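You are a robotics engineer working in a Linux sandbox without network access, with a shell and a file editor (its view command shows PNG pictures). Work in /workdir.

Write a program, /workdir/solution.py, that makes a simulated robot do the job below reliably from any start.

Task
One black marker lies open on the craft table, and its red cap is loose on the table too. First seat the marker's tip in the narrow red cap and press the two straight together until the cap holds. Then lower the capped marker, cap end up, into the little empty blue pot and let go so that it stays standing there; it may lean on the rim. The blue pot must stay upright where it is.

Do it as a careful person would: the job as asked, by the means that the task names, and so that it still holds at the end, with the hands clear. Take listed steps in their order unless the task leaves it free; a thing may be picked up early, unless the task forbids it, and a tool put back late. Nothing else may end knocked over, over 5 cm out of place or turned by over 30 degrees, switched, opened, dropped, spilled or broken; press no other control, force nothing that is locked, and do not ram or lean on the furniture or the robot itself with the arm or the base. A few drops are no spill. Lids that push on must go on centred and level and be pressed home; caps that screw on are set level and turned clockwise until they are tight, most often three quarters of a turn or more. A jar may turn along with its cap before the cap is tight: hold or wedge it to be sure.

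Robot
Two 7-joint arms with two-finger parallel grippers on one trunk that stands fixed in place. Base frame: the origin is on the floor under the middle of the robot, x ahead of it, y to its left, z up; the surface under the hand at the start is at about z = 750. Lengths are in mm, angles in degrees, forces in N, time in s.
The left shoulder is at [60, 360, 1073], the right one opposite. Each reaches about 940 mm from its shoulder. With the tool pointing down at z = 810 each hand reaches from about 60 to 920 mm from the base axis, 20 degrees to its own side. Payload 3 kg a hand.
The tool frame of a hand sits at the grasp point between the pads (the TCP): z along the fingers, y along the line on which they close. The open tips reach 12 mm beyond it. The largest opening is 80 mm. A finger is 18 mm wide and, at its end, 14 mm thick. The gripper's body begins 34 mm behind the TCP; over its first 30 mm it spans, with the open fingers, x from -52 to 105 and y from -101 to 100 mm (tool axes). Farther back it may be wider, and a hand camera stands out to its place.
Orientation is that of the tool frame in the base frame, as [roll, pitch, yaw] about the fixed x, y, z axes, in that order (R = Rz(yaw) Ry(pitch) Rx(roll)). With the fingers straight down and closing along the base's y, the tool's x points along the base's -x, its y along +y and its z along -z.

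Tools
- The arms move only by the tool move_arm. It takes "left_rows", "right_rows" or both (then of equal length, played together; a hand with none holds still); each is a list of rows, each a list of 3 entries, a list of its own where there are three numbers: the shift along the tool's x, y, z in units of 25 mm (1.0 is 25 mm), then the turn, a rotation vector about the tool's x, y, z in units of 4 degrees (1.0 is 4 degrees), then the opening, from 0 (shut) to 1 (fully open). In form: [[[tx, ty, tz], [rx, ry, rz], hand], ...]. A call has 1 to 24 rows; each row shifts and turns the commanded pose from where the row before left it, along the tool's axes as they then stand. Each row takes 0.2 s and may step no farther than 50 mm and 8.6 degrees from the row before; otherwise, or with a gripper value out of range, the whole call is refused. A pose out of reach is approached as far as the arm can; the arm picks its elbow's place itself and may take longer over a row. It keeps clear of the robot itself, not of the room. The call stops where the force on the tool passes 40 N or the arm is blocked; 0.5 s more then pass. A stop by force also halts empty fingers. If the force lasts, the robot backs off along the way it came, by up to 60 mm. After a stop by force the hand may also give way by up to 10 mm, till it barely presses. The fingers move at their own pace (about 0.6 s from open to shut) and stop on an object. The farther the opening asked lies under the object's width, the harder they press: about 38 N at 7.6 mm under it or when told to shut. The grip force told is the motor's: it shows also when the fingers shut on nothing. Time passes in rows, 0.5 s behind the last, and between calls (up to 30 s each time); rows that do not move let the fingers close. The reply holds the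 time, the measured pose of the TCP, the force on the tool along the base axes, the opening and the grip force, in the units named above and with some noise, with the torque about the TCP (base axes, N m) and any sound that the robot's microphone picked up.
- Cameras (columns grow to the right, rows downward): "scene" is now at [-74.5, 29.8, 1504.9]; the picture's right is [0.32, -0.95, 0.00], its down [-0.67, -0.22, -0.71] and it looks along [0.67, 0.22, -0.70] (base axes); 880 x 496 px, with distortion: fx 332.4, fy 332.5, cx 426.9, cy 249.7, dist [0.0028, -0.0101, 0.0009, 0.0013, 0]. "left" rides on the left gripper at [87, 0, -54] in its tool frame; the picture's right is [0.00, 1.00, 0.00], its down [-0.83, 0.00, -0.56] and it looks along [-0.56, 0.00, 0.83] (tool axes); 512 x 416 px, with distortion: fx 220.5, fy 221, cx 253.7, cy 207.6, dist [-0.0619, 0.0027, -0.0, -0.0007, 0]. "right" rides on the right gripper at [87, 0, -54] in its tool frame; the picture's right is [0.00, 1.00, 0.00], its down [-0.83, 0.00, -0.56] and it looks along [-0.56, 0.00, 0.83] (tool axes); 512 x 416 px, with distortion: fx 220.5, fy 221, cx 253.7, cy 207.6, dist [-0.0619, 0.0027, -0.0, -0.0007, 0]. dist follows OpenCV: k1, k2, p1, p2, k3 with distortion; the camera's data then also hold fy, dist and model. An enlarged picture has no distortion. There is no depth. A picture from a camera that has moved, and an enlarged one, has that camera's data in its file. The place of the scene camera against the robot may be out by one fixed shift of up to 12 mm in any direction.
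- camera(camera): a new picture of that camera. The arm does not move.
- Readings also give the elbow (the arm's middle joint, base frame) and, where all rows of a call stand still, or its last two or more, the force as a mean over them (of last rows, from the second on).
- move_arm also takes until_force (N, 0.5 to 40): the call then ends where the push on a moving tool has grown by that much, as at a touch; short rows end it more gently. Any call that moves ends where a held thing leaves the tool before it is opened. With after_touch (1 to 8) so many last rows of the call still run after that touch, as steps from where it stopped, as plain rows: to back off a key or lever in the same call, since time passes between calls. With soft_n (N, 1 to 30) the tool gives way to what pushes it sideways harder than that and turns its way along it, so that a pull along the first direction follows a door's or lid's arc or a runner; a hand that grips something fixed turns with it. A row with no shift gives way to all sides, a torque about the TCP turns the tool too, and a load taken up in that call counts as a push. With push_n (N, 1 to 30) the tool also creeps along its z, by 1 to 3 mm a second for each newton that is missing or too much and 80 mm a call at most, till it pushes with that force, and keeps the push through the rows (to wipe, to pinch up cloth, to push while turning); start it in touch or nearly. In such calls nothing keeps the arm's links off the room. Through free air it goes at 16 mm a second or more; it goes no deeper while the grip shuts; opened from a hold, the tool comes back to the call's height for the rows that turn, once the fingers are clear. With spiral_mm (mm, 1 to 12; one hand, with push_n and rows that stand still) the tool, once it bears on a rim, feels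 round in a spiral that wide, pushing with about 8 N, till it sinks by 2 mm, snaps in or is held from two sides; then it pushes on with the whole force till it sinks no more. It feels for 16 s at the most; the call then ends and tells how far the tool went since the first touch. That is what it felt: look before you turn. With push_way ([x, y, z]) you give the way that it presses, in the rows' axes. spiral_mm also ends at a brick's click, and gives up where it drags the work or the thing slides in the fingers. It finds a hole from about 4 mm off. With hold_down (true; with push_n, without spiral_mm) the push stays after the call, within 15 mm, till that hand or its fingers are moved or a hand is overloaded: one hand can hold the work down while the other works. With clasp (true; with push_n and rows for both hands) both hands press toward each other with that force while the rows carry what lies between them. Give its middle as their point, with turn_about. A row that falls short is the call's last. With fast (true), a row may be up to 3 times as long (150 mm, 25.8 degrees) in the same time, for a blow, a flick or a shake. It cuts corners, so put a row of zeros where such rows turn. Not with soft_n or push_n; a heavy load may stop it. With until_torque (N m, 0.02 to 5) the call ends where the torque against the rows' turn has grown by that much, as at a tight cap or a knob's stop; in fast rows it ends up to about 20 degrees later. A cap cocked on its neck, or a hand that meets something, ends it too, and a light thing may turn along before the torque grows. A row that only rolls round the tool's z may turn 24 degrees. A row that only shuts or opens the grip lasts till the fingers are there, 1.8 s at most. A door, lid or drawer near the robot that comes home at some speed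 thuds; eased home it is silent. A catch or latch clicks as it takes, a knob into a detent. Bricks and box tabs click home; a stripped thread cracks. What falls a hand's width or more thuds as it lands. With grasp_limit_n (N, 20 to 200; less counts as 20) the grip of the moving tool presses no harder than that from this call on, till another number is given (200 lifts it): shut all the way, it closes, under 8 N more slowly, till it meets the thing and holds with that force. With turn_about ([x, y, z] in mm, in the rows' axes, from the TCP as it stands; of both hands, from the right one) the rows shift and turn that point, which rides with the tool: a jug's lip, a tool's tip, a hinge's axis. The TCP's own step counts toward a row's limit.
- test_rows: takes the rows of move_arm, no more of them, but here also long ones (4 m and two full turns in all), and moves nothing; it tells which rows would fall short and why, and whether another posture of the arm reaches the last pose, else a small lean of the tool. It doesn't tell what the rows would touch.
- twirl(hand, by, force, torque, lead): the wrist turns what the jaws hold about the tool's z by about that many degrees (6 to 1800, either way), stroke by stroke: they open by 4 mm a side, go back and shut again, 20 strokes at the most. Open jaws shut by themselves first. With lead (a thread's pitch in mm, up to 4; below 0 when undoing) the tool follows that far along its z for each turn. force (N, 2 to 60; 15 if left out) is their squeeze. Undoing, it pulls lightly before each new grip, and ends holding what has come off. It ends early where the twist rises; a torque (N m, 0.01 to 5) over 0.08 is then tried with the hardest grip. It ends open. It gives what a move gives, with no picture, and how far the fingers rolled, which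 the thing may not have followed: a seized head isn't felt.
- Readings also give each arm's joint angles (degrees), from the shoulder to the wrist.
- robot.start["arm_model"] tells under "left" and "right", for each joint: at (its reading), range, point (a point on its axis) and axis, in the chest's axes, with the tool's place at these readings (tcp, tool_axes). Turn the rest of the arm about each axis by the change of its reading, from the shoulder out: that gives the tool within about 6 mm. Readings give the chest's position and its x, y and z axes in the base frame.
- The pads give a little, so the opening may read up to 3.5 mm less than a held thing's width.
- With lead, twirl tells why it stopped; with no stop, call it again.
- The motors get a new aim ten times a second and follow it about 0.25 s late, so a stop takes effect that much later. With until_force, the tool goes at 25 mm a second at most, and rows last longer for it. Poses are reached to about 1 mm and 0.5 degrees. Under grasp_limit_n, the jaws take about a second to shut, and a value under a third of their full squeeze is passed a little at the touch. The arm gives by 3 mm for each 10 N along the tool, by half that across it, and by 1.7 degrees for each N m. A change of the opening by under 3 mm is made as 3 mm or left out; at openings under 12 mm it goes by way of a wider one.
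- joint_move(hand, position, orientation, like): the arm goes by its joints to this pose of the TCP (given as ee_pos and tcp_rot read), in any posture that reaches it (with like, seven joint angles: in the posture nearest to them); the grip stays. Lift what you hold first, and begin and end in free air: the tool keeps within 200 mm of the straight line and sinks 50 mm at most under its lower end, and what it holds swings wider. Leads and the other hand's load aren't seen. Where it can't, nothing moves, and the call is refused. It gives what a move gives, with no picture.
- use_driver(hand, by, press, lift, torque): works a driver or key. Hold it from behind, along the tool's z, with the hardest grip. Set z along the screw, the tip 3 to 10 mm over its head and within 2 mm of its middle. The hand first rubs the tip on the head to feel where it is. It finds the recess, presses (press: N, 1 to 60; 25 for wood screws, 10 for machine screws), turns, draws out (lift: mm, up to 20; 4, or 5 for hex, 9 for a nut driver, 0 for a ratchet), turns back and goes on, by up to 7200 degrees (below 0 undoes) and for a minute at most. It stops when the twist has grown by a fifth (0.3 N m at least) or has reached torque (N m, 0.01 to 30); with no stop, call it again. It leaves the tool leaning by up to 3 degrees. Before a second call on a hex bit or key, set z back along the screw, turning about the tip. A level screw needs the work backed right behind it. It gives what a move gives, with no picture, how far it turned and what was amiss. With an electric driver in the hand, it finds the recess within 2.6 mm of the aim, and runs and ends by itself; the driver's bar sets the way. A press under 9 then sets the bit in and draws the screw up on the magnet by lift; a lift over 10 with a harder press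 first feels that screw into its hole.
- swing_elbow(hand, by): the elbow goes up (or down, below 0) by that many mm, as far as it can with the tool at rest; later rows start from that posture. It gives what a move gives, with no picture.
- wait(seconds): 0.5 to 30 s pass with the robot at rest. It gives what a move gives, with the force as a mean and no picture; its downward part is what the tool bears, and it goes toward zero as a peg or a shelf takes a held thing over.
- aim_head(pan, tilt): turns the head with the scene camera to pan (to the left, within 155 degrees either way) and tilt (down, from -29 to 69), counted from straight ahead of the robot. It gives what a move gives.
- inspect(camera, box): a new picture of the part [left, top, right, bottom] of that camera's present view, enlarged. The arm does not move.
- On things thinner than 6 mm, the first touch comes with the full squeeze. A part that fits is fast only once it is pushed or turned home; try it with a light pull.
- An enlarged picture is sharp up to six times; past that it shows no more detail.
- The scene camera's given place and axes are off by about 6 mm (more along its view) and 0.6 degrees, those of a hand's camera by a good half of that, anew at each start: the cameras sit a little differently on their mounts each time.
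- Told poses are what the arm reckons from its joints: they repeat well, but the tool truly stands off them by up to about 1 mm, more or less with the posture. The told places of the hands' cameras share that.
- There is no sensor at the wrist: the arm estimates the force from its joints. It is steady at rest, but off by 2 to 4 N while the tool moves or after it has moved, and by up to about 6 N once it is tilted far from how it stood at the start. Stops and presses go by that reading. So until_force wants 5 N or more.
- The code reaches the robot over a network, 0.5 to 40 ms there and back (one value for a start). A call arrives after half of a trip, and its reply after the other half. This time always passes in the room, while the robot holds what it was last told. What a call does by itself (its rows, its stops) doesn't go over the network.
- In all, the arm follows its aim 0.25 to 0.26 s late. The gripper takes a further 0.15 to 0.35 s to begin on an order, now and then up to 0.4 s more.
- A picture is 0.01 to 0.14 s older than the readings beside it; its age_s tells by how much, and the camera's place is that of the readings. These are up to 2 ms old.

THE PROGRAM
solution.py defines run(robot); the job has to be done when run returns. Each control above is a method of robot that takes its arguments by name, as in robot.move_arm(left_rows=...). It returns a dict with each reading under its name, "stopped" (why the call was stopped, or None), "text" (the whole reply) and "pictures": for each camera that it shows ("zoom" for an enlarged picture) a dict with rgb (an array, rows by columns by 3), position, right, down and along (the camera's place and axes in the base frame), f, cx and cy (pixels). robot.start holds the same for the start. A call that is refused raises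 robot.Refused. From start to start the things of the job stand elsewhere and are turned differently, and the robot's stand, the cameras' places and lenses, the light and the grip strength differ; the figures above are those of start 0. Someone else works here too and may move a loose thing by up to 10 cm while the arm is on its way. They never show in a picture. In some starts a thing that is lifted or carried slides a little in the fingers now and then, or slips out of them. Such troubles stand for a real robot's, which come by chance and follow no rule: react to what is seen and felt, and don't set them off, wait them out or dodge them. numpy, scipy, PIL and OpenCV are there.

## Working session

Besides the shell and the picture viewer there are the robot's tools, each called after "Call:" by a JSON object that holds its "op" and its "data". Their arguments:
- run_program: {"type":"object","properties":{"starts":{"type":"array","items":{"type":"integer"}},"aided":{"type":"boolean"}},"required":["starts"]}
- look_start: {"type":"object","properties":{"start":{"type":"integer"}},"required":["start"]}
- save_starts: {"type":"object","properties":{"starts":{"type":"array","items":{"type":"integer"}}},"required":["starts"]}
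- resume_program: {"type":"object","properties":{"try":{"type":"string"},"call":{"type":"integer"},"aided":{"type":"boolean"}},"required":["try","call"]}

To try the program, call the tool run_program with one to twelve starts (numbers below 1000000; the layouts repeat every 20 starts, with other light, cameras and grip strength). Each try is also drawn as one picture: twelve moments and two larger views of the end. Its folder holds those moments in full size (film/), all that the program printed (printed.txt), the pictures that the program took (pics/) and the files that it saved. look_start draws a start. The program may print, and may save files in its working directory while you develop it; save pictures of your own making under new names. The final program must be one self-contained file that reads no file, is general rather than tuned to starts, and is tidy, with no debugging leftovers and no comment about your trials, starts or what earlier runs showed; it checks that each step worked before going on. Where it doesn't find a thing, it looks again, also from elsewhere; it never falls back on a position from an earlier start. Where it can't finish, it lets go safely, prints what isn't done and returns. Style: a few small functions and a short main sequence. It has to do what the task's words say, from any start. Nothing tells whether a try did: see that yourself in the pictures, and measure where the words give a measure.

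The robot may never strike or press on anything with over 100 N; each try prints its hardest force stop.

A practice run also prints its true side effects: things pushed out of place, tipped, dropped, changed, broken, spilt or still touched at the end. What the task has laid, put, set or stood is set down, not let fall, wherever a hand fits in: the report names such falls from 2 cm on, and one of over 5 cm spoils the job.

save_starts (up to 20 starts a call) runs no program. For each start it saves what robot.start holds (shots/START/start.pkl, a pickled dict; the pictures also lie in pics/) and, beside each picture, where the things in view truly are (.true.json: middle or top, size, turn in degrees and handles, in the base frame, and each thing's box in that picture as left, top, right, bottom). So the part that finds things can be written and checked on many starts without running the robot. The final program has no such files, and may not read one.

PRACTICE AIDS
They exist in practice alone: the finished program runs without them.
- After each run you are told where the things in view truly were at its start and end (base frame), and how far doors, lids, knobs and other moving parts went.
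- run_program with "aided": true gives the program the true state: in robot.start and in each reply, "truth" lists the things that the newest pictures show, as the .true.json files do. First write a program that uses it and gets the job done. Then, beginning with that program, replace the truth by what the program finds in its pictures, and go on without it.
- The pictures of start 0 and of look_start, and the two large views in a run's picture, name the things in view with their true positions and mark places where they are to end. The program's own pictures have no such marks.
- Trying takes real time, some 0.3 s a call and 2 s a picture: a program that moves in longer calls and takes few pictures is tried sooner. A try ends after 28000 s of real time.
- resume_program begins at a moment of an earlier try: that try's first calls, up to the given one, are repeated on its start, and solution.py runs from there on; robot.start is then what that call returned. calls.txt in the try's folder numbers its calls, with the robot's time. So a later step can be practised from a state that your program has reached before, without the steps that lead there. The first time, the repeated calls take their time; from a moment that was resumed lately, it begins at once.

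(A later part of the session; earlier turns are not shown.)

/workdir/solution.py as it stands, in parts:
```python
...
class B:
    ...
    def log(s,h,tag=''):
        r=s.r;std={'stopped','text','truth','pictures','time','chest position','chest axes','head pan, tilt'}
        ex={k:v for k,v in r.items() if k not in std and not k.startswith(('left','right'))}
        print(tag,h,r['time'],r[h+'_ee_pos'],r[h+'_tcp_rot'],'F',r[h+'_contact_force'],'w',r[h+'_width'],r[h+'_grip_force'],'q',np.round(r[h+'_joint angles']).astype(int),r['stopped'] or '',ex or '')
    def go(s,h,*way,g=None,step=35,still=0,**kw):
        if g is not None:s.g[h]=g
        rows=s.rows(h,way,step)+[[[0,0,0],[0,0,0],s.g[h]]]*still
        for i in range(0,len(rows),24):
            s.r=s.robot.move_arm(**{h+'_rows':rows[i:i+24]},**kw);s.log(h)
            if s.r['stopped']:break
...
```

View /tmp/m.png

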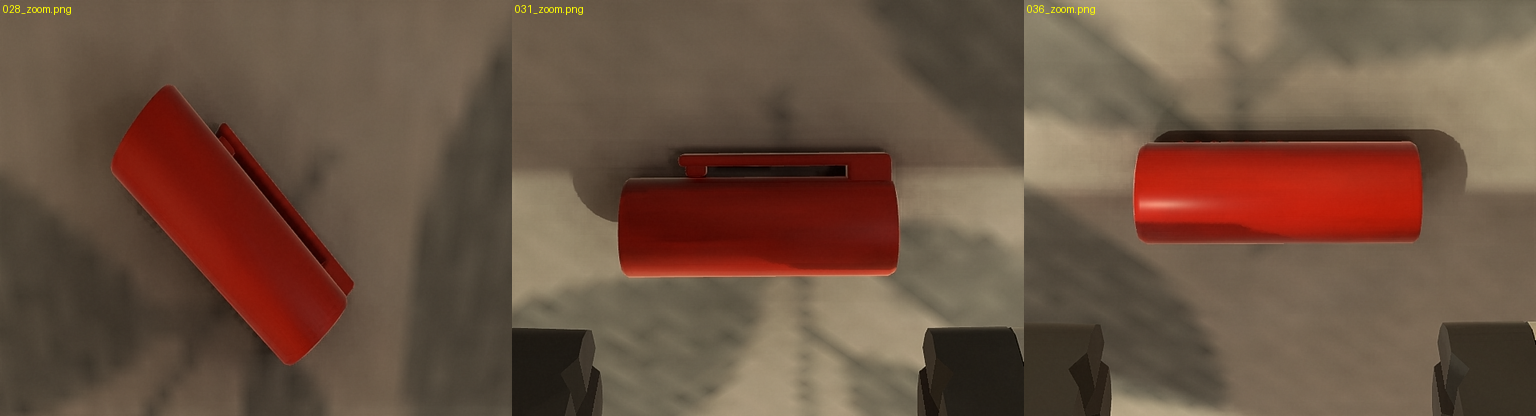

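```bash
cd /workdir
cat > dev/c1.py <<'EOF'
import pickle,json,numpy as np,cv2
def project(pic,P):
    d=P-pic['position'];z=d@pic['along'];x=d@pic['right']/z;y=d@pic['down']/z
    k=pic.get('dist',np.zeros(5));r=x*x+y*y;s=1+k[0]*r+k[1]*r*r
    return np.stack([pic['cx']+pic['f']*(x*s+2*k[2]*x*y+k[3]*(r+2*x*x)),pic['cy']+pic.get('fy',pic['f'])*(y*s+2*k[3]*x*y+k[2]*(r+2*y*y))],-1)
tiles=[]
for s in range(20):
    d=pickle.load(open(f'/workdir/shots/{s}/start.pkl','rb'))
    th={}
    for c in ['scene','left','right']:
        for t in json.load(open(f'/workdir/shots/{s}/pics/000_{c}.true.json'))['things']: th.setdefault(t['name'],t)
    m=np.array(th['red marker']['centre']);cap=m+[0,93,33];pot=np.array(th['painted mini pot']['centre'])+[0,0,15]
    out=[]
    def val(c,P,f):
        pic=d['pictures'][c];u=project(pic,P).round().astype(int)
        if not(6<u[0]<505 and 6<u[1]<370):return None
        w=cv2.GaussianBlur(pic['rgb'].astype(np.float32),(0,0),.8)[u[1]-4:u[1]+5,u[0]-4:u[0]+5].reshape(-1,3)
        return w[np.argmax(f(w))].astype(int).tolist() if f else np.median(w,0).astype(int).tolist()
    L=d['pictures']['left'];R=d['pictures']['right']
    from scipy.spatial.transform import Rotation as Rot
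    Rl=Rot.from_euler('xyz',d['right_tcp_rot'],degrees=True).as_matrix()
    print(s,'cloth',np.median(L['rgb'][60:200,100:300].reshape(-1,3),0).astype(int),np.median(R['rgb'][60:200,100:400].reshape(-1,3),0).astype(int),'mk',val('left',m,lambda w:-w.sum(1)),'cap',val('left',cap,lambda w:w[:,0]-w[:,1]),'pot',val('right',pot,None),'cam',(Rl.T@(R['position']-d['right_ee_pos'])).round(),(Rl.T@R['along']).round(2),R['f'],R['cy'])
EOF
python3 dev/c1.py
```

```text
0 cloth [146 128 107] [107  91  72] mk [7, 4, 3] cap [152, 22, 9] pot [4, 8, 17] cam [ 85.   0. -54.] [-0.56  0.    0.83] 220.5 207.6
1 cloth [166 143 116] [117 103  81] mk [9, 6, 2] cap None pot [3, 6, 12] cam [ 88.  -0. -53.] [-0.56 -0.    0.83] 220.5 207.6
2 cloth [109  99  87] [104  93  75] mk [4, 2, 1] cap [110, 14, 6] pot [3, 6, 12] cam [ 85.  -1. -54.] [-0.56  0.    0.83] 220.5 207.6
3 cloth [145 120  93] [113  95  75] mk [9, 5, 2] cap [171, 32, 18] pot [3, 7, 15] cam [ 85.  -1. -54.] [-0.56 -0.    0.83] 220.5 207.6
4 cloth [136 119  93] [105  92  71] mk [8, 5, 2] cap [160, 32, 18] pot [6, 10, 18] cam [ 85.   0. -54.] [-0.56  0.    0.83] 220.5 207.6
5 cloth [145 135 116] [124 108  87] mk [11, 8, 4] cap [149, 24, 10] pot [3, 7, 15] cam [ 88.  -1. -54.] [-0.56 -0.    0.83] 220.5 207.6
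6 cloth [145 122  95] [139 123 100] mk [9, 5, 1] cap [164, 29, 16] pot [12, 20, 30] cam [ 87.  -1. -53.] [-0.56 -0.    0.83] 220.5 207.6
7 cloth [108  94  76] [105  90  71] mk [5, 3, 1] cap [128, 20, 10] pot [3, 5, 9] cam [ 86.   1. -54.] [-0.56 -0.    0.83] 220.5 207.6
8 cloth [136 121  98] [114 100  77] mk [10, 7, 4] cap [150, 25, 11] pot [3, 7, 12] cam [ 85.   0. -54.] [-0.56  0.    0.83] 220.5 207.6
9 cloth [141 132 111] [115  97  75] mk [10, 8, 5] cap [156, 29, 15] pot [2, 4, 9] cam [ 86.   1. -54.] [-0.56 -0.    0.83] 220.5 207.6
10 cloth [120 111  93] [95 91 79] mk [4, 3, 1] cap [132, 29, 19] pot [3, 8, 17] cam [ 88.  -0. -54.] [-0.56  0.    0.83] 220.5 207.6
11 cloth [149 134 108] [129 109  84] mk [7, 4, 1] cap [159, 27, 13] pot [4, 9, 17] cam [ 88.  -1. -54.] [-0.56 -0.    0.83] 220.5 207.6
12 cloth [154 147 118] [165 149 118] mk [9, 7, 2] cap [174, 33, 17] pot [17, 22, 27] cam [ 86.  -0. -54.] [-0.56 -0.    0.83] 220.5 207.6
13 cloth [149 128 106] [127 108  85] mk [8, 4, 2] cap [150, 21, 9] pot [11, 15, 24] cam [ 88.  -1. -54.] [-0.56 -0.    0.83] 220.5 207.6
14 cloth [159 140 120] [151 125 101] mk None cap None pot [30, 40, 49] cam [ 86.   1. -54.] [-0.56  0.    0.83] 220.5 207.6
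15 cloth [177 159 131] [145 129 104] mk [11, 8, 3] cap [187, 33, 16] pot [4, 9, 19] cam [ 86.  -1. -54.] [-0.56 -0.    0.83] 220.5 207.6
16 cloth [131 122  99] [115  96  73] mk [7, 5, 3] cap [152, 30, 17] pot [3, 6, 13] cam [ 85.   0. -54.] [-0.56  0.    0.83] 220.5 207.6
17 cloth [140 135 114] [89 78 62] mk None cap None pot [1, 3, 7] cam [ 88.   0. -54.] [-0.56  0.    0.83] 220.5 207.6
18 cloth [138 116  91] [87 78 63] mk [7, 3, 1] cap [140, 22, 9] pot [3, 5, 8] cam [ 85.   1. -54.] [-0.56 -0.    0.83] 220.5 207.6
19 cloth [153 141 120] [114 100  80] mk None cap None pot [4, 8, 14] cam [ 87.  -1. -53.] [-0.56  0.    0.83] 220.5 207.6
```

```bash
cd /workdir; cat > dev/c2.py <<'EOF'
import json,numpy as np,pickle,cv2
from scipy.spatial.transform import Rotation as Rot
np.set_printoptions(precision=1,suppress=True)
def bp(j,tcp,R,pts,X=9):
    c=R.T@(np.array(j['position'])-tcp);A=R.T@np.array([j['right'],j['down'],j['along']]).T
    for n,(u,v) in pts.items():
        d=A@[(u-j['cx'])/j['f'],(v-j['cy'])/j['f'],1];print('  ',n,c+d*(X-c[0])/d[0])
D=np.diag([-1.,1,-1])
import subprocess
print(subprocess.getoutput('head -12 runs/004_start4/printed.txt | grep -v pic | cut -c1-120'))
j=json.load(open('runs/004_start4/pics/010_zoom.json'))
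bp(j,np.array([499.9,-219.8,849.6]),D,dict(fingerL=(595-512,157),padoutL=(627-512,157),padrearL=(611-512,257),padoutR=(868-512,160),fingerR=(903-512,161),padrearR=(882-512,258)))
j=json.load(open('runs/004_start4/pics/018_zoom.json'))
bp(j,np.array([519.6,26.9,763.2]),Rot.from_euler('xyz',[179.6,0,89.8],degrees=True).as_matrix(),dict(fingerL=(1102-1024,135),padoutL=(1142-1024,135),padrearL=(1122-1024,267),padoutR=(1404-1024,135),fingerR=(1443-1024,135),padrearR=(1422-1024,268)))
print([ (pickle.load(open(f'shots/{s}/start.pkl','rb'))['right_width']) for s in range(20)])
T=[]
for s in (1,5,7,11,17,12):
    im=cv2.imread(f'shots/{s}/pics/000_right.png')[245:365,110:410];T.append(cv2.resize(im,None,fx=2,fy=2,interpolation=cv2.INTER_CUBIC))
cv2.imwrite('/tmp/m.png',np.vstack([np.hstack(T[:3]),np.hstack(T[3:])]))
EOF
python3 dev/c2.py
```

```text
 left 1.9 [429.6, 430.5, 999.9] [-179.7, 0.0, -180.0] F [0.0, -0.7, -0.7] w 80.0 0.0 q [ -1 -25 -10 155  -5  50  -7]  
 right 5.4 [518.0, 151.0, 820.5] [-180.0, 0.0, -180.0] F [-0.5, 0.3, -0.2] w 40.0 0.0 q [ 36  44  14  94 -14  44  56]  
 right 6.6 [519.0, 149.9, 782.3] [-180.0, 0.0, -180.0] F [-0.1, -0.3, 2.5] w 40.0 0.1 q [ 36  48  13  93 -15  41  57]  
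grip right 7.7 [519.0, 149.9, 782.2] [-180.0, 0.0, -180.0] F [0.0, -0.3, 2.4] w 14.1 35.8 q [ 36  48  13  93 -15  41  57
 right 10.8 [499.8, -219.8, 849.7] [-180.0, 0.0, -180.0] F [0.9, 1.0, -0.1] w 14.1 35.9 q [  6  10  11 145  -5  25  21] 
 left 14.0 [518.9, 25.5, 856.1] [180.0, -0.1, 89.6] F [0.9, -0.1, -1.3] w 36.5 0.0 q [ 26  23  10 123  -7  34 -50]  
 left 15.8 [521.2, 26.6, 768.7] [-179.9, -0.1, 90.4] F [1.0, -1.1, -0.3] w 36.5 0.1 q [ 28  34   7 121 -10  25 -47]  
 left 17.5 [520.0, 26.8, 762.1] [-179.9, -0.1, 90.4] F [1.0, -0.4, -1.1] w 36.5 0.0 q [ 28  35   7 121 -10  25 -47] stop
   fingerL [  9.  -22.6  12.4]
   padoutL [  9.  -18.4  12.4]
   padrearL [  9.  -18.   -2.3]
   padoutR [ 9.  13.2 11.8]
   fingerR [ 9.  17.8 11.7]
   padrearR [ 9.  13.1 -2.5]
   fingerL [  9.  -18.9   4.3]
   padoutL [  9.  -14.3   4.3]
   padrearL [  9.  -14.2 -10.9]
   padoutR [ 9.  15.8  4.3]
   fingerR [ 9.  20.3  4.3]
   padrearR [  9.   15.5 -11. ]
[80.2, 80.0, 80.0, 79.9, 80.0, 80.0, 80.1, 79.9, 79.9, 80.0, 80.2, 80.0, 79.9, 80.2, 79.9, 79.9, 79.9, 80.0, 79.9, 80.0]
```

View /tmp/m.png

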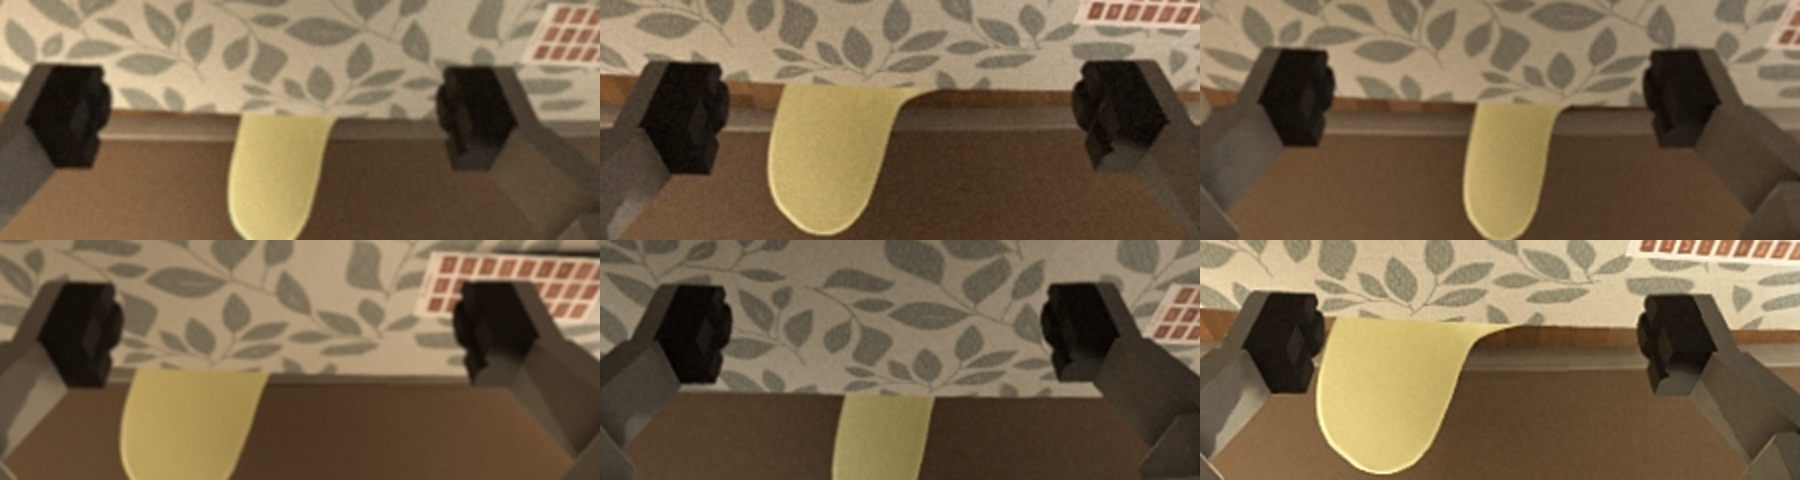

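```bash
cd /workdir
cat > dev/main.py <<'EOF'
"""Cap the open marker and stand it in the blue pot.

The right hand takes the cap and the left hand the marker. The left holds the marker
upright, the right presses the cap on and then carries the marker by it into the pot.
Lengths are in mm, angles in degrees, forces in N. An attitude is (heading, roll, tilt):
the heading is the direction of the tool's camera side, and tilt raises that side.
"""

from types import SimpleNamespace

import cv2
import numpy as np
from scipy.ndimage import gaussian_filter1d
from scipy.optimize import least_squares
from scipy.spatial.transform import Rotation

TABLE = 750.0
TRAVEL = TABLE + 120                    # height of the TCP between places
MARKER_LENGTH, MARKER_RADIUS, FELT_LENGTH = 114.0, 6.3, 10.0
CAP_LENGTH, CAP_RADIUS, CAP_DEPTH = 40.0, 7.0, 30.0
POT_HEIGHT, POT_RADIUS, POT_FOOT_RADIUS, POT_FLOOR = 40.0, 23.5, 15.0, 3.0
FINGER_REACH = 12.0                     # the fingertips lie this far beyond the TCP
SITE = np.array([490.0, 10.0, TABLE + 100])     # where the left hand holds the marker up
UP = np.array([0.0, 0.0, 1.0])
NEUTRAL, SIDEWAYS = (180, 0, 0), (270, 0, 90)
FLIP = np.diag([1.0, -1.0, -1.0])
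ATTEMPTS = 10


class Trouble(Exception):
    """A step did not work out."""


class OutOfReach(Trouble):
    """The hand cannot get to the place."""


def unit(vector):
    return vector / np.linalg.norm(vector)


def at_height(point, z):
    return np.array([point[0], point[1], z])


def bearing(vector):
    return np.degrees(np.arctan2(vector[1], vector[0]))


def tool_axes(attitude):
    heading, roll, tilt = attitude
    return (Rotation.from_euler("z", heading, degrees=True).as_matrix() @ FLIP
            @ Rotation.from_euler("XY", [roll, tilt], degrees=True).as_matrix())


# ---------------------------------------------------------------- the arms

class Hand:
    """An arm with its gripper and its camera. `readings` is shared by both hands."""

    def __init__(self, robot, readings, side, home, easy_heading, lookouts):
        self.robot, self.readings, self.side = robot, readings, side
        self.home, self.easy_heading, self.lookouts = np.array(home), easy_heading, lookouts
        self.heading = NEUTRAL[0]       # counted on through whole turns of the wrist
        self.opening = 1.0
        self.load = None                # the held thing's open end and its direction, tool frame
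        self.mount_error = np.zeros(6)  # the camera's shift and turn, tool frame
        self.lens = self.to_tool(robot.start["pictures"][side])

    @property
    def position(self):
        return np.array(self.readings[self.side + "_ee_pos"], float)

    @property
    def axes(self):
        return Rotation.from_euler("xyz", self.readings[self.side + "_tcp_rot"], degrees=True).as_matrix()

    def attitude(self, axes=None):
        axes = self.axes if axes is None else axes
        heading, roll, tilt = Rotation.from_matrix(axes @ FLIP).as_euler("ZXY", degrees=True)
        return np.array([self.heading + (heading - self.heading + 180) % 360 - 180, roll, -tilt])

    def headings(self, *directions):
        """The wrist settings that give one of these directions, the easiest first."""
        turns = [d % 360 + whole for d in directions for whole in (-360, 0, 360)]
        return sorted((t for t in turns if abs(t - self.easy_heading) < 220),
                      key=lambda t: abs(t - self.easy_heading))

    def rows(self, path, step, turn):
        position, attitude, axes = self.position, self.attitude(), self.axes
        rows = []
        for goal, goal_attitude in path:
            shift, swing = goal - position, goal_attitude - attitude
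            count = int(max(np.linalg.norm(shift) / step, np.linalg.norm(swing) / turn)) + 1
            for done in range(1, count + 1):
                next_axes = tool_axes(attitude + swing * done / count)
                rotation = Rotation.from_matrix(axes.T @ next_axes).as_rotvec(degrees=True)
                rows.append([list(axes.T @ shift / count / 25), list(rotation / 4), self.opening])
                axes = next_axes
            position, attitude = goal, np.array(goal_attitude, float)
        return rows

    def play(self, rows, **options):
        """Runs the rows. Tells whether they were stopped; raises if the load is lost."""
        for first in range(0, len(rows), 24):
            reply = self.robot.move_arm(**{self.side + "_rows": rows[first:first + 24]}, **options)
            self.readings.clear()
            self.readings.update(reply)
            self.heading = self.attitude()[0]
            if self.load and not self.holds():
                self.load = None
                raise Trouble(f"the {self.side} hand has lost its load")
            if reply["stopped"]:
                return True
        return False

    def move(self, *path, step=35):
        """Goes through the (position, attitude) pairs in free air and comes to rest."""
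        rows = self.rows(path, step, 7.5) + [[[0, 0, 0], [0, 0, 0], self.opening]]
        if self.play(rows):
            raise Trouble(f"the {self.side} hand was stopped: {self.readings['stopped']}")
        if np.linalg.norm(self.position - path[-1][0]) > 8:
            raise OutOfReach(f"the {self.side} hand fell short of its goal")

    def shift(self, vector, step=20):
        self.move((self.position + vector, self.attitude()), step=step)

    def feel(self, vector, force):
        """Shifts slowly, till something pushes back with that force. Tells whether it did."""
        step = max(2.0, np.linalg.norm(vector) / 23)
        return self.play(self.rows([(self.position + vector, self.attitude())], step, 7.5), until_force=force)

    def choose(self, paths):
        """The first of the paths that the arm can follow."""
        for path in paths:
            if "short" not in self.robot.test_rows(**{self.side + "_rows": self.rows(path, 120, 30)})["text"]:
                return path
        raise OutOfReach(f"the place is out of the {self.side} hand's reach")

    def set_opening(self, width):
        self.load, self.opening = None, width / 80
        self.play([[[0, 0, 0], [0, 0, 0], self.opening]])

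    def holds(self):
        return self.opening == 0 and 8 < self.readings[self.side + "_width"] < 21

    def grasp(self, end, direction):
        """Shuts on the thing whose open end lies at `end` and points along `direction`."""
        self.set_opening(0)
        if not self.holds():
            raise Trouble(f"the {self.side} hand has missed its grasp")
        self.note_load(end, direction)

    def note_load(self, end, direction):
        self.load = (self.axes.T @ (end - self.position), self.axes.T @ direction)

    def load_line(self):
        if not (self.load and self.holds()):
            raise Trouble(f"the {self.side} hand has lost its load")
        return self.position + self.axes @ self.load[0], self.axes @ self.load[1]

    def to_tool(self, picture):
        turned = {name: self.axes.T @ picture[name] for name in ("right", "down", "along")}
        return {**picture, **turned, "position": self.axes.T @ (picture["position"] - self.position)}

    def look(self, points=None):
        """A picture with the camera's true place in it, enlarged about the points if any."""
        if points is None:
            picture = self.robot.camera(camera=self.side)["pictures"][self.side]
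        else:
            pixels = project(self.lens, (np.array(points) - self.position) @ self.axes)
            size = np.array(self.lens["rgb"].shape[1::-1])
            low = np.clip(pixels.min(0) - 20, 0, size - 40)
            high = np.clip(pixels.max(0) + 20, 40, size)
            box = [int(edge) for edge in (*low, *high)]
            picture = self.robot.inspect(camera=self.side, box=box)["pictures"]["zoom"]
        return remount({**picture, "tool": self.axes}, self.mount_error)

    def park(self):
        height = max(self.position[2], TRAVEL)
        attitude = self.attitude() if self.load else NEUTRAL
        self.move((at_height(self.position, height), self.attitude()),
                  (at_height(self.home, height), attitude))


# ---------------------------------------------------------------- pictures

def project(picture, points):
    rays = points - picture["position"]
    depth = np.maximum(rays @ picture["along"], 1.0)
    x, y = rays @ picture["right"] / depth, rays @ picture["down"] / depth
    k1, k2, p1, p2, _ = picture.get("dist", np.zeros(5))
    r2 = np.minimum(x * x + y * y, 4.0)
    radial = 1 + k1 * r2 + k2 * r2 * r2
    u = x * radial + 2 * p1 * x * y + p2 * (r2 + 2 * x * x)
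    v = y * radial + 2 * p2 * x * y + p1 * (r2 + 2 * y * y)
    return np.stack([picture["cx"] + picture["f"] * u, picture["cy"] + picture.get("fy", picture["f"]) * v], -1)


def sample(picture, points):
    """The picture's colours at a two-dimensional grid of points in the room."""
    smooth = cv2.GaussianBlur(picture["rgb"].astype(np.float32), (0, 0), 0.7)
    pixels = project(picture, points).astype(np.float32)
    return cv2.remap(smooth, pixels, None, cv2.INTER_LINEAR, borderMode=cv2.BORDER_REPLICATE)


def remount(picture, error):
    tool = picture["tool"]
    turn = Rotation.from_rotvec(tool @ error[3:], degrees=True)
    turned = {name: turn.apply(picture[name]) for name in ("right", "down", "along")}
    return {**picture, **turned, "position": picture["position"] + tool @ error[:3]}


def top_view(picture, centre, half, z, cells=500):
    """The picture laid flat on the level z, as far as it shows that level ahead of the fingers."""
    ticks = np.linspace(-half, half, cells)
    points = np.stack(np.broadcast_arrays(centre[0] + ticks[:, None], centre[1] + ticks, float(z)), -1)
    pixels, rays = project(picture, points), (points - picture["position"]) @ picture["tool"]
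    seen = ((pixels > 1) & (pixels < np.array(picture["rgb"].shape[1::-1]) - 2)).all(-1)
    seen &= -rays[..., 0] < 1.05 * rays[..., 2]
    rgb = sample(picture, points)
    cloth = np.median(rgb[seen], 0) if seen.any() else np.ones(3)
    red, green, blue = np.moveaxis(rgb / cloth, -1, 0)
    return SimpleNamespace(
        points=points, seen=seen, cell=ticks[1] - ticks[0], grey=green,
        red=seen & (red > 2.2 * green + 0.05),
        blue=seen & (blue > 1.5 * red + 0.02),
        black=seen & (np.maximum(red, green) < 0.22) & (blue < 1.5 * red + 0.04),
        plain=seen & (green > 0.2) & (abs(red - green) < 0.25 * green) & (abs(blue - green) < 0.35 * green))


def morph(view, mask, operation, radius):
    size = 2 * int(round(radius / view.cell)) + 1
    disc = cv2.getStructuringElement(cv2.MORPH_ELLIPSE, (size, size))
    return cv2.morphologyEx(mask.astype(np.uint8), operation, disc) > 0


def blobs(view, mask, lengths, widths):
    """The patches of that size which lie wholly in view and on the cloth, the most apart first."""
    count, labels, stats, _ = cv2.connectedComponentsWithStats(mask.astype(np.uint8))
    found = []
    for label in range(1, count):
        if stats[label, cv2.CC_STAT_AREA] * view.cell ** 2 < 0.5 * lengths[0] * widths[0]:
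            continue
        patch = labels == label
        points = view.points[patch]
        centre = points.mean(0)
        axes = np.linalg.eigh(np.cov(points.T))[1].T[:0:-1]
        low, high = np.percentile((points - centre) @ axes.T, [0.5, 99.5], axis=0)
        length, width = high - low
        if lengths[0] < length < lengths[1] and widths[0] < width < widths[1]:
            near = morph(view, patch, cv2.MORPH_DILATE, 3)
            apart = view.plain[morph(view, near, cv2.MORPH_DILATE, 8) & ~near].mean()
            if apart > 0.55 and view.seen[near].all():
                found.append(SimpleNamespace(patch=patch, centre=centre + axes[0] * (low[0] + high[0]) / 2,
                                             axis=axes[0], length=length, apart=apart))
    return sorted(found, key=lambda blob: -blob.apart)


def calibrate(hand):
    """Finds the camera's mounting error, by which three pictures of the cloth disagree."""
    pictures, maps = [], []
    for lift, heading in ((250, 180), (170, 135), (170, 225)):
        hand.move((at_height(hand.home, TABLE + lift), (heading, 0, 0)), step=45)
        pictures.append(hand.look())
        view = top_view(pictures[-1], hand.home, 250, TABLE)
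        shade = np.log(view.grey + 0.05)
        pattern = np.clip(128 + 250 * (shade - cv2.GaussianBlur(shade, (0, 0), 12)), 0, 255)
        maps.append((pattern.astype(np.uint8), morph(view, view.seen, cv2.MORPH_ERODE, 15)))
    matches = []
    for a, b in ((0, 1), (0, 2), (1, 2)):
        shared = (maps[a][1] & maps[b][1]).astype(np.uint8)
        corners = cv2.goodFeaturesToTrack(maps[a][0], 200, 0.02, 10, mask=shared)
        if corners is not None:
            tracked, ok, _ = cv2.calcOpticalFlowPyrLK(maps[a][0], maps[b][0], corners, None, maxLevel=2)
            cells = [np.pad(c[ok > 0][:, ::-1], ((0, 0), (0, 1))) for c in (corners, tracked)]
            matches.append([(pictures[i], view.points[0, 0] + c * view.cell) for i, c in zip((a, b), cells)])

    def on_table(picture, points, error):
        eye = remount(picture, error)["position"]
        rays = Rotation.from_rotvec(picture["tool"] @ error[3:], degrees=True).apply(points - picture["position"])
        return eye + rays * (TABLE - eye[2]) / rays[:, 2:]

    def misfit(error):
        gaps = [(on_table(*first, error) - on_table(*second, error)).ravel() for first, second in matches]
        return np.concatenate([*gaps, error * [0.1, 0.1, 0.1, 1, 1, 1]])

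    rough = least_squares(misfit, np.zeros(6), loss="soft_l1").x
    hand.mount_error = least_squares(misfit, rough, loss="cauchy", f_scale=0.5).x


# ---------------------------------------------------------------- things on the table

def cap_blobs(picture, centre, half):
    view = top_view(picture, centre, half, TABLE + 14)
    return blobs(view, view.red, (14, 75), (11, 30))


def barrel_blobs(picture, centre, half):
    view = top_view(picture, centre, half, TABLE + MARKER_RADIUS)
    return blobs(view, morph(view, view.black, cv2.MORPH_CLOSE, 2), (65, 115), (7, 24))


def pot_blobs(picture, centre, half):
    view = top_view(picture, centre, half, TABLE + POT_HEIGHT - 8)
    return blobs(view, morph(view, view.blue, cv2.MORPH_CLOSE, 8), (36, 80), (30, 60))


def square(centre, half, z):
    return [at_height(centre + half * np.array([a, b, 0]), z) for a in (-1, 1) for b in (-1, 1)]


def cap_and_clip(picture, centre, z):
    """The cap's body as it appears on the level z, and the way from it to its clip, if that shows."""
    view = top_view(picture, centre, 45, z, 360)
    for body in blobs(view, morph(view, view.red, cv2.MORPH_OPEN, 4.5), (11, 60), (11, 22)):
        clip = view.red & morph(view, body.patch, cv2.MORPH_DILATE, 5) & ~morph(view, body.patch, cv2.MORPH_DILATE, 1.2)
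        shows = clip.sum() * view.cell ** 2 > (2 if body.length < 26 else 25)
        return body, view.points[clip].mean(0) - body.centre if shows else None
    return None, None


def study_cap(hand, centre):
    """Looks at the cap from straight above: whether it stands or lies, and how it is turned."""
    lens = hand.lens["position"] * [1, 1, 0]
    hand.move(*hand.choose([(at_height(centre - tool_axes((h, 0, 0)) @ lens, TRAVEL), (h, 0, 0))]
                           for h in (180, 140, 220, 100, 260)))
    picture = hand.look(square(centre, 35, TABLE + 20))
    body, clip = cap_and_clip(picture, centre, TABLE + CAP_LENGTH)
    if body and body.length < 26:
        turn = 180 if clip is None else bearing(clip)
        return SimpleNamespace(centre=body.centre, end=at_height(body.centre, TABLE), direction=-UP,
                               grip=body.centre - 8 * UP, headings=(turn, turn + 180))
    body, clip = cap_and_clip(picture, centre, TABLE + CAP_RADIUS)
    if not body or abs(body.length - CAP_LENGTH) > 6:
        return None
    for heading in hand.headings(bearing(body.axis) + 90, bearing(body.axis) - 90)[:2]:
        if clip is None:
            hand.move((at_height(body.centre, TRAVEL), (heading, 0, 0)), (body.centre + 60 * UP, (heading, 0, 0)))
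            clip = cap_and_clip(hand.look(square(body.centre, 35, TABLE)), body.centre, TABLE + CAP_RADIUS)[1]
            hand.shift((TRAVEL - hand.position[2]) * UP)
    if clip is None:
        return None
    direction = -body.axis * np.sign(clip @ body.axis)          # the clip hangs from the closed end
    return SimpleNamespace(centre=body.centre, end=body.centre + direction * CAP_LENGTH / 2, direction=direction,
                           grip=body.centre - 9 * direction, headings=(bearing(direction),))


def study_marker(hand, centre):
    """Finds the lying marker's red tail plug, and at its other end the felt tip or the cap."""
    hand.move(*hand.choose([(at_height(centre, TRAVEL), (h, 0, 0))] for h in (180, 140, 220)))
    picture = hand.look(square(centre, 75, TABLE))
    view = top_view(picture, centre, 100, TABLE + MARKER_RADIUS)
    for barrel in barrel_blobs(picture, centre, 100):
        offsets = view.points - barrel.centre
        along, across = offsets @ barrel.axis, offsets @ np.cross(UP, barrel.axis)
        beyond = abs(along) - barrel.length / 2
        ends = [view.red & (along * sign > 0) & (beyond > -6) & (beyond < 24) & (abs(across) < 8) for sign in (1, -1)]
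        areas = [end.sum() * view.cell ** 2 for end in ends]
        if min(areas) < 6:
            continue
        capped = barrel.length < 88
        if capped and max(areas) < 200:
            continue
        widths = [across[end].std() for end in ends]
        front = np.argmax(areas) if capped else np.argmin(widths)
        direction = barrel.axis * (1, -1)[front]
        tail = barrel.centre - direction * (barrel.length / 2 + 5)
        return SimpleNamespace(centre=barrel.centre, end=tail + MARKER_LENGTH * direction, direction=direction,
                               grip=tail + 27 * direction, headings=(bearing(direction),), capped=capped)
    return None


def pot_in(picture, centre):
    """The middle of the pot's rim, from the outline of an upright pot fitted to the blue patch."""
    def outline(points):
        moments = cv2.moments(cv2.convexHull(points[:, :2].astype(np.float32)))
        return np.array([moments["m10"], moments["m01"], 0]) / moments["m00"], moments["m00"]

    view = top_view(picture, centre, 70, TABLE + POT_HEIGHT, 280)
    turn = np.linspace(0, 2 * np.pi, 36)
    ring = np.stack([np.cos(turn), np.sin(turn), 0 * turn], 1)
    eye = picture["position"]
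    for blob in blobs(view, morph(view, view.blue, cv2.MORPH_CLOSE, 9), (38, 66), (36, 56)):
        foot = at_height(blob.centre, TABLE) + POT_FOOT_RADIUS * ring - eye
        foot = eye + foot * (1 + POT_HEIGHT / foot[:, 2:])
        model, model_area = outline(np.vstack([blob.centre + POT_RADIUS * ring, foot]))
        patch, patch_area = outline(view.points[blob.patch])
        if 0.65 < patch_area / model_area < 1.25:
            return SimpleNamespace(centre=blob.centre + patch - model)
    return None


def study_pot(hand, centre):
    hand.move((at_height(centre, hand.position[2]), hand.attitude()))
    return pot_in(hand.look(square(centre, 50, TABLE + 30)), centre)


def find(hand, name, spot, study):
    """Looks over the table from place to place, and closely at each likely patch, till one holds up."""
    for lookout in (None, *hand.lookouts, *hand.lookouts):
        if lookout:
            hand.move((np.array(lookout), NEUTRAL))
        for blob in spot(hand.look(), hand.position, 450)[:3]:
            centre = blob.centre
            for _ in range(3):
                thing = study(hand, centre)
                if thing is None:
                    break
                if np.linalg.norm((thing.centre - centre)[:2]) < 8:
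                    return thing
                centre = thing.centre
    raise Trouble(f"the {name} is nowhere to be seen")


# ---------------------------------------------------------------- things in the hands

def redness(rgb):
    return (rgb[..., 0] - rgb[..., 1]) / (rgb[..., 0] + rgb[..., 1] + 20)


def darkness(rgb):
    return -np.log(rgb[..., 0] + 8) / 3


def sight_plane(picture, shade, near, far, radius):
    """The normal of the plane through the camera and a rod that is expected to run from near to far."""
    cell, eye = 0.1, picture["position"]
    side = unit(np.cross(far - near, near - eye))
    along, across = np.linspace(-0.5, 0.5, 30), np.arange(-200, 201) * cell
    middle, best = (near + far) / 2, (0.0,)
    rows = middle + along[:, None] * (far - near)
    edges = gaussian_filter1d(shade(sample(picture, rows[:, None] + across[:, None] * side)), 3, axis=1, order=1)
    for lean in np.arange(-0.3, 0.3, 0.004) * np.linalg.norm(far - near):
        rise = np.mean([np.interp(across + lean * a, across, row, 0, 0) for a, row in zip(along, edges)], 0)
        for width in (2 * radius / cell * np.linspace(0.88, 1.12, 13)).astype(int):
            pair = np.sqrt(np.maximum(rise[:-width], 0) * np.maximum(-rise[width:], 0))
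            best = max(best, (pair.max(), across[pair.argmax()] + width * cell / 2, lean))
    if best[0] < 0.005:
        raise Trouble("a held thing does not show where it should")
    _, offset, lean = best
    return unit(np.cross(near + (offset - lean / 2) * side - eye, far + (offset + lean / 2) * side - eye))


def rod_line(pictures, shade, end, direction, span, radius):
    """A rod's end and direction, corrected sideways by two cameras that see it within `span` of that end."""
    for _ in range(2):
        near, far = (end - direction * distance for distance in span)
        normals = np.array([sight_plane(picture, shade, near, far, radius) for picture in pictures])
        crossing = unit(np.cross(*normals))
        direction = crossing * np.sign(crossing @ direction)
        levels = [normal @ picture["position"] for normal, picture in zip(normals, pictures)]
        end = np.linalg.solve(np.vstack([normals, direction]), [*levels, direction @ end])
    return end, direction


def dip_along(picture, shade, point, direction, lanes):
    """How far from the point, along a rod, the shade falls most steeply."""
    side = unit(np.cross(direction, point - picture["position"]))
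    run = np.arange(-16, 16, 0.2)
    strip = sample(picture, point + run[:, None, None] * direction + np.array(lanes)[:, None] * side)
    return run[gaussian_filter1d(shade(strip).mean(1), 3, order=1).argmin()]


def measure_marker(left, pictures, capped=False):
    tip, direction = rod_line(pictures, darkness, *left.load_line(), (32, 66), MARKER_RADIUS)
    black_end = tip - direction * (CAP_DEPTH if capped else FELT_LENGTH)
    left.note_load(tip + direction * dip_along(pictures[0], darkness, black_end, direction, (-0.7, 0, 0.7)), direction)


def measure_cap(right, pictures):
    mouth, direction = rod_line(pictures, redness, *right.load_line(), (1, 18), CAP_RADIUS)
    right.note_load(mouth + direction * dip_along(pictures[0], redness, mouth, direction, (-5, -4, 4, 5)), direction)


def look_from_both(left, right, *more):
    tip, direction = left.load_line()
    points = [tip + 20 * direction, tip - 70 * direction, *more]
    return [hand.look(points) for hand in (left, right)]


def hanging_tail(right):
    """Where the capped marker's red tail plug hangs."""
    mouth, direction = right.load_line()
    tail = mouth + direction * (MARKER_LENGTH - CAP_DEPTH - 2)
    view = top_view(right.look(square(tail, 18, tail[2])), tail, 22, tail[2], 220)
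    return tail


# ---------------------------------------------------------------- the steps

def pick(hand, thing):
    """Takes the thing from above, with the fingertips just off the table if it lies."""
    paths = ([(at_height(thing.grip, TRAVEL), (h, 0, 0)), (at_height(thing.grip, TABLE + 60), (h, 0, 0)),
              (at_height(thing.grip, TABLE + 15), (h, 0, 0))] for h in hand.headings(*thing.headings))
    path = hand.choose(paths)
    hand.set_opening(36)
    hand.move(*path[:2])
    hand.move(path[1])
    lies = thing.grip[2] < TABLE + FINGER_REACH
    goal = at_height(thing.grip, TABLE + FINGER_REACH) if lies else thing.grip
    if hand.feel(goal + 5 * lies * UP - hand.position, 7):
        raise Trouble("something is in the way of the fingers")
    if lies and hand.feel(-13 * UP, 5):
        hand.shift(0.7 * UP)
    hand.grasp(thing.end, thing.direction)
    hand.shift((TABLE + 100 - hand.position[2]) * UP)


def put_down(hand):
    """Sets the load on the table in the middle, the way that it was taken, and lets go."""
    attitude = (hand.headings(90)[0] if hand.load[1][2] < 0.5 else 180, 0, 0)
    hand.move((at_height(hand.position, max(hand.position[2], TRAVEL)), hand.attitude()),
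              (at_height(SITE, max(hand.position[2], TRAVEL)), attitude))
    hand.feel((TABLE - hand.position[2]) * UP, 5)
    hand.set_opening(36)
    hand.park()


def hold_up(left):
    if left.attitude()[2] < 45:
        left.move((SITE + [0, 50, 20], NEUTRAL))
    left.move((SITE, SIDEWAYS))


def pose_for_cap(right, mouth, direction, attitude):
    """The pose, near that attitude, which brings the cap's mouth to a point and a direction."""
    axes = tool_axes(attitude)
    axes = Rotation.align_vectors([direction], [axes @ right.load[1]])[0].as_matrix() @ axes
    turned = right.attitude(axes)
    turned[0] = attitude[0] + (turned[0] - attitude[0] + 180) % 360 - 180
    return mouth - axes @ right.load[0], turned


def line_up(left, right):
    """Brings the cap over the felt tip, straight in line with the marker."""
    attitude = NEUTRAL if right.load[1][2] > 0.5 else (200, 0, -90)
    tip, direction = left.load_line()
    beside = pose_for_cap(right, tip + [0, -55, 0], -UP, attitude)
    right.move((beside[0] + [0, -60, 0], beside[1]), beside)
    for gaps in ((8, -4), (-4,), (-4,), ()):
        mouth, cap_direction = right.load_line()
        pictures = look_from_both(left, right, mouth, mouth - 25 * cap_direction)
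        measure_marker(left, pictures)
        measure_cap(right, pictures)
        (tip, direction), (mouth, cap_direction) = left.load_line(), right.load_line()
        if (np.linalg.norm(np.cross(mouth - tip, direction)) < 0.8
                and np.linalg.norm(np.cross(cap_direction, direction)) < np.radians(2)):
            return
        path = [pose_for_cap(right, tip + gap * direction, -direction, attitude) for gap in gaps]
        if len(path) > 1:
            path.insert(0, (at_height(right.position, path[0][0][2]), path[0][1]))
        if path:
            right.move(*path, step=10)
    raise Trouble("the cap does not line up with the marker")


def press_on(left, right):
    """Slides the cap over the tip, then presses harder and harder till it snaps home."""
    def left_to_go():
        (tip, direction), (mouth, _) = left.load_line(), right.load_line()
        return (mouth - tip) @ direction + CAP_DEPTH

    down = -left.load_line()[1]
    right.feel(down * (left_to_go() + 8), 7)
    if abs(left_to_go()) > 6:
        raise Trouble("the cap does not slide on")
    for force in (21, 27, 33):
        if "snap" not in str(right.readings.get("heard")):
            right.feel(down * (force + 3), force)
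    if "snap" not in str(right.readings.get("heard")):
        raise Trouble("the cap does not snap home")


def take_over(left, right, heading):
    """Takes the capped marker, which the left hand holds up, by the top of its cap."""
    attitude = (heading, 0, 0)
    tip = left.load_line()[0]
    right.set_opening(40)
    right.move((at_height(right.position, tip[2] + 60) + [0, -40, 0], right.attitude()),
               (tip + [0, -120, 60], NEUTRAL), (tip + 40 * UP, NEUTRAL))
    measure_marker(left, look_from_both(left, right), capped=True)
    tip, direction = left.load_line()
    mouth = tip - CAP_DEPTH * direction
    right.load = (np.array([0, 0, CAP_LENGTH - 8]), UP)
    above = pose_for_cap(right, mouth + 30 * direction, -direction, attitude)
    right.load = None
    right.move(above)
    if right.feel(-30 * direction, 7):
        raise Trouble("something is in the way of the fingers")
    right.grasp(mouth, -direction)


def hand_over(left, right):
    left.set_opening(45)
    left.shift(-110 * left.axes[:, 2], step=30)
    left.park()


def lower_into_pot(right):
    """Lowers the hanging marker till its tail stands on the pot's floor, and lets go."""
    pot = find(right, "blue pot", pot_blobs, study_pot).centre
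    tail = hanging_tail(right)
    right.shift(at_height(pot, TABLE + POT_HEIGHT + 10) - tail)
    if right.feel(-(POT_HEIGHT - POT_FLOOR) * UP, 6):
        raise Trouble("the marker does not go into the pot")
    right.feel(-24 * UP, 5)
    right.set_opening(80)
    right.shift(70 * UP)
    return pot


def run(robot):
    readings = dict(robot.start)
    left = Hand(robot, readings, "left", (450, 400, 0), 115,
                ((420, 120, 1000), (520, 250, 1000), (520, -50, 1000), (330, 50, 1050)))
    right = Hand(robot, readings, "right", (480, -240, 0), 235,
                 ((430, -200, 1000), (420, 60, 1000), (600, -300, 1000), (560, 0, 1050), (350, -400, 1000)))
    calibrate(left)
    calibrate(right)
    right.move((np.array(right.lookouts[1]), NEUTRAL))
    pick(right, find(right, "cap", cap_blobs, study_cap))
    right.park()
    left.move((np.array(left.lookouts[0]), NEUTRAL))
    pick(left, find(left, "marker", barrel_blobs, study_marker))
    hold_up(left)
    line_up(left, right)
    press_on(left, right)
    hand_over(left, right)
    lower_into_pot(right)
EOF
cat > dev/debug.py <<'EOF'


# ---- development hooks
import pickle as _pk, functools as _ft, traceback as _tb
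np.set_printoptions(precision=1, suppress=True, linewidth=200)
_L = open("log.txt", "w"); _T = {}; _N = [0]; _P = []
def _log(*a): print(*a, file=_L, flush=True)
def _truth(): return {k[-6:]: (v["centre"], v["yaw"], v["tilt"]) for k, v in _T.items()}
class _Spy:
    def __init__(s, r): s._r = r; s.start = r.start; s.Refused = r.Refused
    def __getattr__(s, n):
        f = getattr(s._r, n)
        def g(**k):
            r = f(**k); _N[0] += 1
            for t in r.get("truth", []):
                if t["name"] in ("red marker", "red marker cap", "painted mini pot"): _T[t["name"]] = t
            if n == "move_arm":
                h = "left" if "left_rows" in k else "right"
                _log(f"  #{_N[0]} t{r['time']} {h[0]} n{len(k[h+'_rows'])} uf{k.get('until_force','')}", r[h+"_ee_pos"], r[h+"_tcp_rot"], "F", r[h+"_contact_force"], "w", r["left_width"], r["right_width"], "g", r[h+"_grip_force"], "q", np.round(r[h+"_joint angles"]).astype(int), r.get("heard", ""), (r["stopped"] or "")[:75])
            elif n == "test_rows" and "short" in r["text"]: _log("  test", r["text"][:170])
            return r
        return g
def _wrap(name, show):
    f = globals().get(name)
    if f is None: return
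    @_ft.wraps(f)
    def g(*a, **k):
        _log(">", name)
        out = f(*a, **k); _log("<", name, show(a, out)); return out
    globals()[name] = g
_thing = lambda a, o: (o and {k: v for k, v in vars(o).items() if k in ("centre", "direction", "headings", "capped")}, _truth())
for _n in ("study_cap", "study_marker", "study_pot"): _wrap(_n, _thing)
_wrap("calibrate", lambda a, o: a[0].mount_error.round(2).tolist())
for _n in ("measure_marker", "measure_cap"): _wrap(_n, lambda a, o: (a[0].load[0], (a[0].load[1] * 57.3), "base", a[0].load_line()[0], a[0].load_line()[1] * 57.3, _truth()))
for _n in ("pick", "put_down", "hold_up", "line_up", "press_on", "take_over", "hand_over", "lower_into_pot", "hanging_tail", "stands_in_pot"): _wrap(_n, lambda a, o: (o, _truth()))
_look = Hand.look
def _dbg_look(self, points=None):
    p = _look(self, points); _P.append(dict(p, n=_N[0], side=self.side, tcp=self.position, load=self.load, truth=dict(_T), pts=points)); _log(f"  pic #{_N[0]} [{len(_P)-1}]", self.side); return p
Hand.look = _dbg_look
_run = run
def run(robot):
    try: _run(_Spy(robot))
    except Exception: _log(_tb.format_exc()); print(_tb.format_exc()[-300:])
    finally: _pk.dump(_P, open("pics.pkl", "wb"))
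EOF
cat > dev/build.sh <<'EOF'
cd /workdir; if [ "$1" = clean ]; then cp dev/main.py solution.py; else cat dev/main.py dev/debug.py > solution.py; fi; python3 -m py_compile solution.py
EOF
sh dev/build.sh dbg
cat > dev/t1.py <<'EOF'
import pickle,json,numpy as np,time
from main import *
np.set_printoptions(precision=1,suppress=True)
print(Hand.attitude(SimpleNamespace(heading=200),tool_axes((250,7,80))),Hand.attitude(SimpleNamespace(heading=200),tool_axes((100,-7,-90))))
for s in range(20):
    d=pickle.load(open(f'/workdir/shots/{s}/start.pkl','rb'));th={}
    for c in ['scene','left','right']:
        for t in json.load(open(f'/workdir/shots/{s}/pics/000_{c}.true.json'))['things']: th.setdefault(t['name'],t)
    m=np.array(th['red marker']['centre']);T=dict(cap=m+[-2,93,0],barrel=m,pot=np.array(th['painted mini pot']['centre']))
    o=''
    for h in('left','right'):
        pic=dict(d['pictures'][h],tool=np.diag([-1.,1,-1]))
        for n,f in(('cap',cap_blobs),('barrel',barrel_blobs),('pot',pot_blobs)):
            u=project(pic,T[n]);vis=25<u[0]<490 and 15<u[1]<250
            B=f(pic,d[h+'_ee_pos'],450)
            e=[np.linalg.norm((b.centre-T[n])[:2]) for b in B]
            o+=f" {h[0]}{n}{'' if vis else '(out)'}:"+','.join(f'{x:.0f}/{b.apart:.2f}' for x,b in zip(e,B))
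    print(s,o)
EOF
cd dev; time python3 t1.py
```

```text
[250.   7.  80.] [100.  -7. -90.]
0  lcap:2/1.00 lbarrel:2/0.95 lpot:18/1.00 rcap:13/1.00 rbarrel:3/0.92 rpot:3/1.00
1  lcap(out): lbarrel(out):9/0.95 lpot(out):692/1.00,692/0.91 rcap(out): rbarrel(out): rpot:6/1.00
2  lcap:7/0.99 lbarrel:7/0.94 lpot(out): rcap(out): rbarrel(out): rpot:4/1.00
3  lcap:3/0.95 lbarrel:4/0.95 lpot: rcap(out): rbarrel(out): rpot:8/1.00
4  lcap:10/0.96 lbarrel:5/0.94 lpot(out): rcap:9/0.99 rbarrel:7/0.91 rpot(out):
5  lcap:8/0.98 lbarrel:9/0.93 lpot(out): rcap(out): rbarrel: rpot:2/1.00
6  lcap:12/0.93 lbarrel:10/0.95 lpot(out): rcap(out): rbarrel: rpot:
7  lcap:5/1.00 lbarrel:2/0.94 lpot(out): rcap(out): rbarrel(out): rpot:4/1.00
8  lcap:6/1.00 lbarrel:9/0.95 lpot(out): rcap(out): rbarrel(out): rpot:5/1.00
9  lcap:8/0.94 lbarrel:6/0.92 lpot(out): rcap(out): rbarrel(out): rpot:
10  lcap:9/0.95 lbarrel:2/0.96 lpot:23/1.00 rcap(out): rbarrel:10/0.91 rpot:6/1.00
11  lcap:6/0.93 lbarrel:5/0.94 lpot(out): rcap(out): rbarrel:9/0.91 rpot:4/1.00
12  lcap:7/0.93 lbarrel:5/0.94 lpot: rcap(out): rbarrel(out): rpot:6/1.00
13  lcap:6/0.94 lbarrel:9/0.94 lpot: rcap:6/0.97 rbarrel: rpot:16/1.00
14  lcap(out): lbarrel(out): lpot(out):560/1.00,560/0.88 rcap(out): rbarrel(out): rpot:4/1.00
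15  lcap:0/1.00 lbarrel:2/0.94 lpot(out): rcap(out): rbarrel:6/0.92 rpot:4/1.00
16  lcap:3/0.96 lbarrel:7/0.93 lpot: rcap(out): rbarrel:4/0.89 rpot:4/1.00
17  lcap(out): lbarrel(out): lpot(out): rcap(out): rbarrel(out): rpot:1/1.00
18  lcap:2/1.00 lbarrel:3/0.95 lpot(out): rcap(out): rbarrel(out): rpot:6/1.00
19  lcap(out):433/0.59 lbarrel(out): lpot(out):739/0.87 rcap(out): rbarrel:4/0.91 rpot:4/1.00
real	0m4.632s
user	0m3.791s
sys	0m1.068s
```

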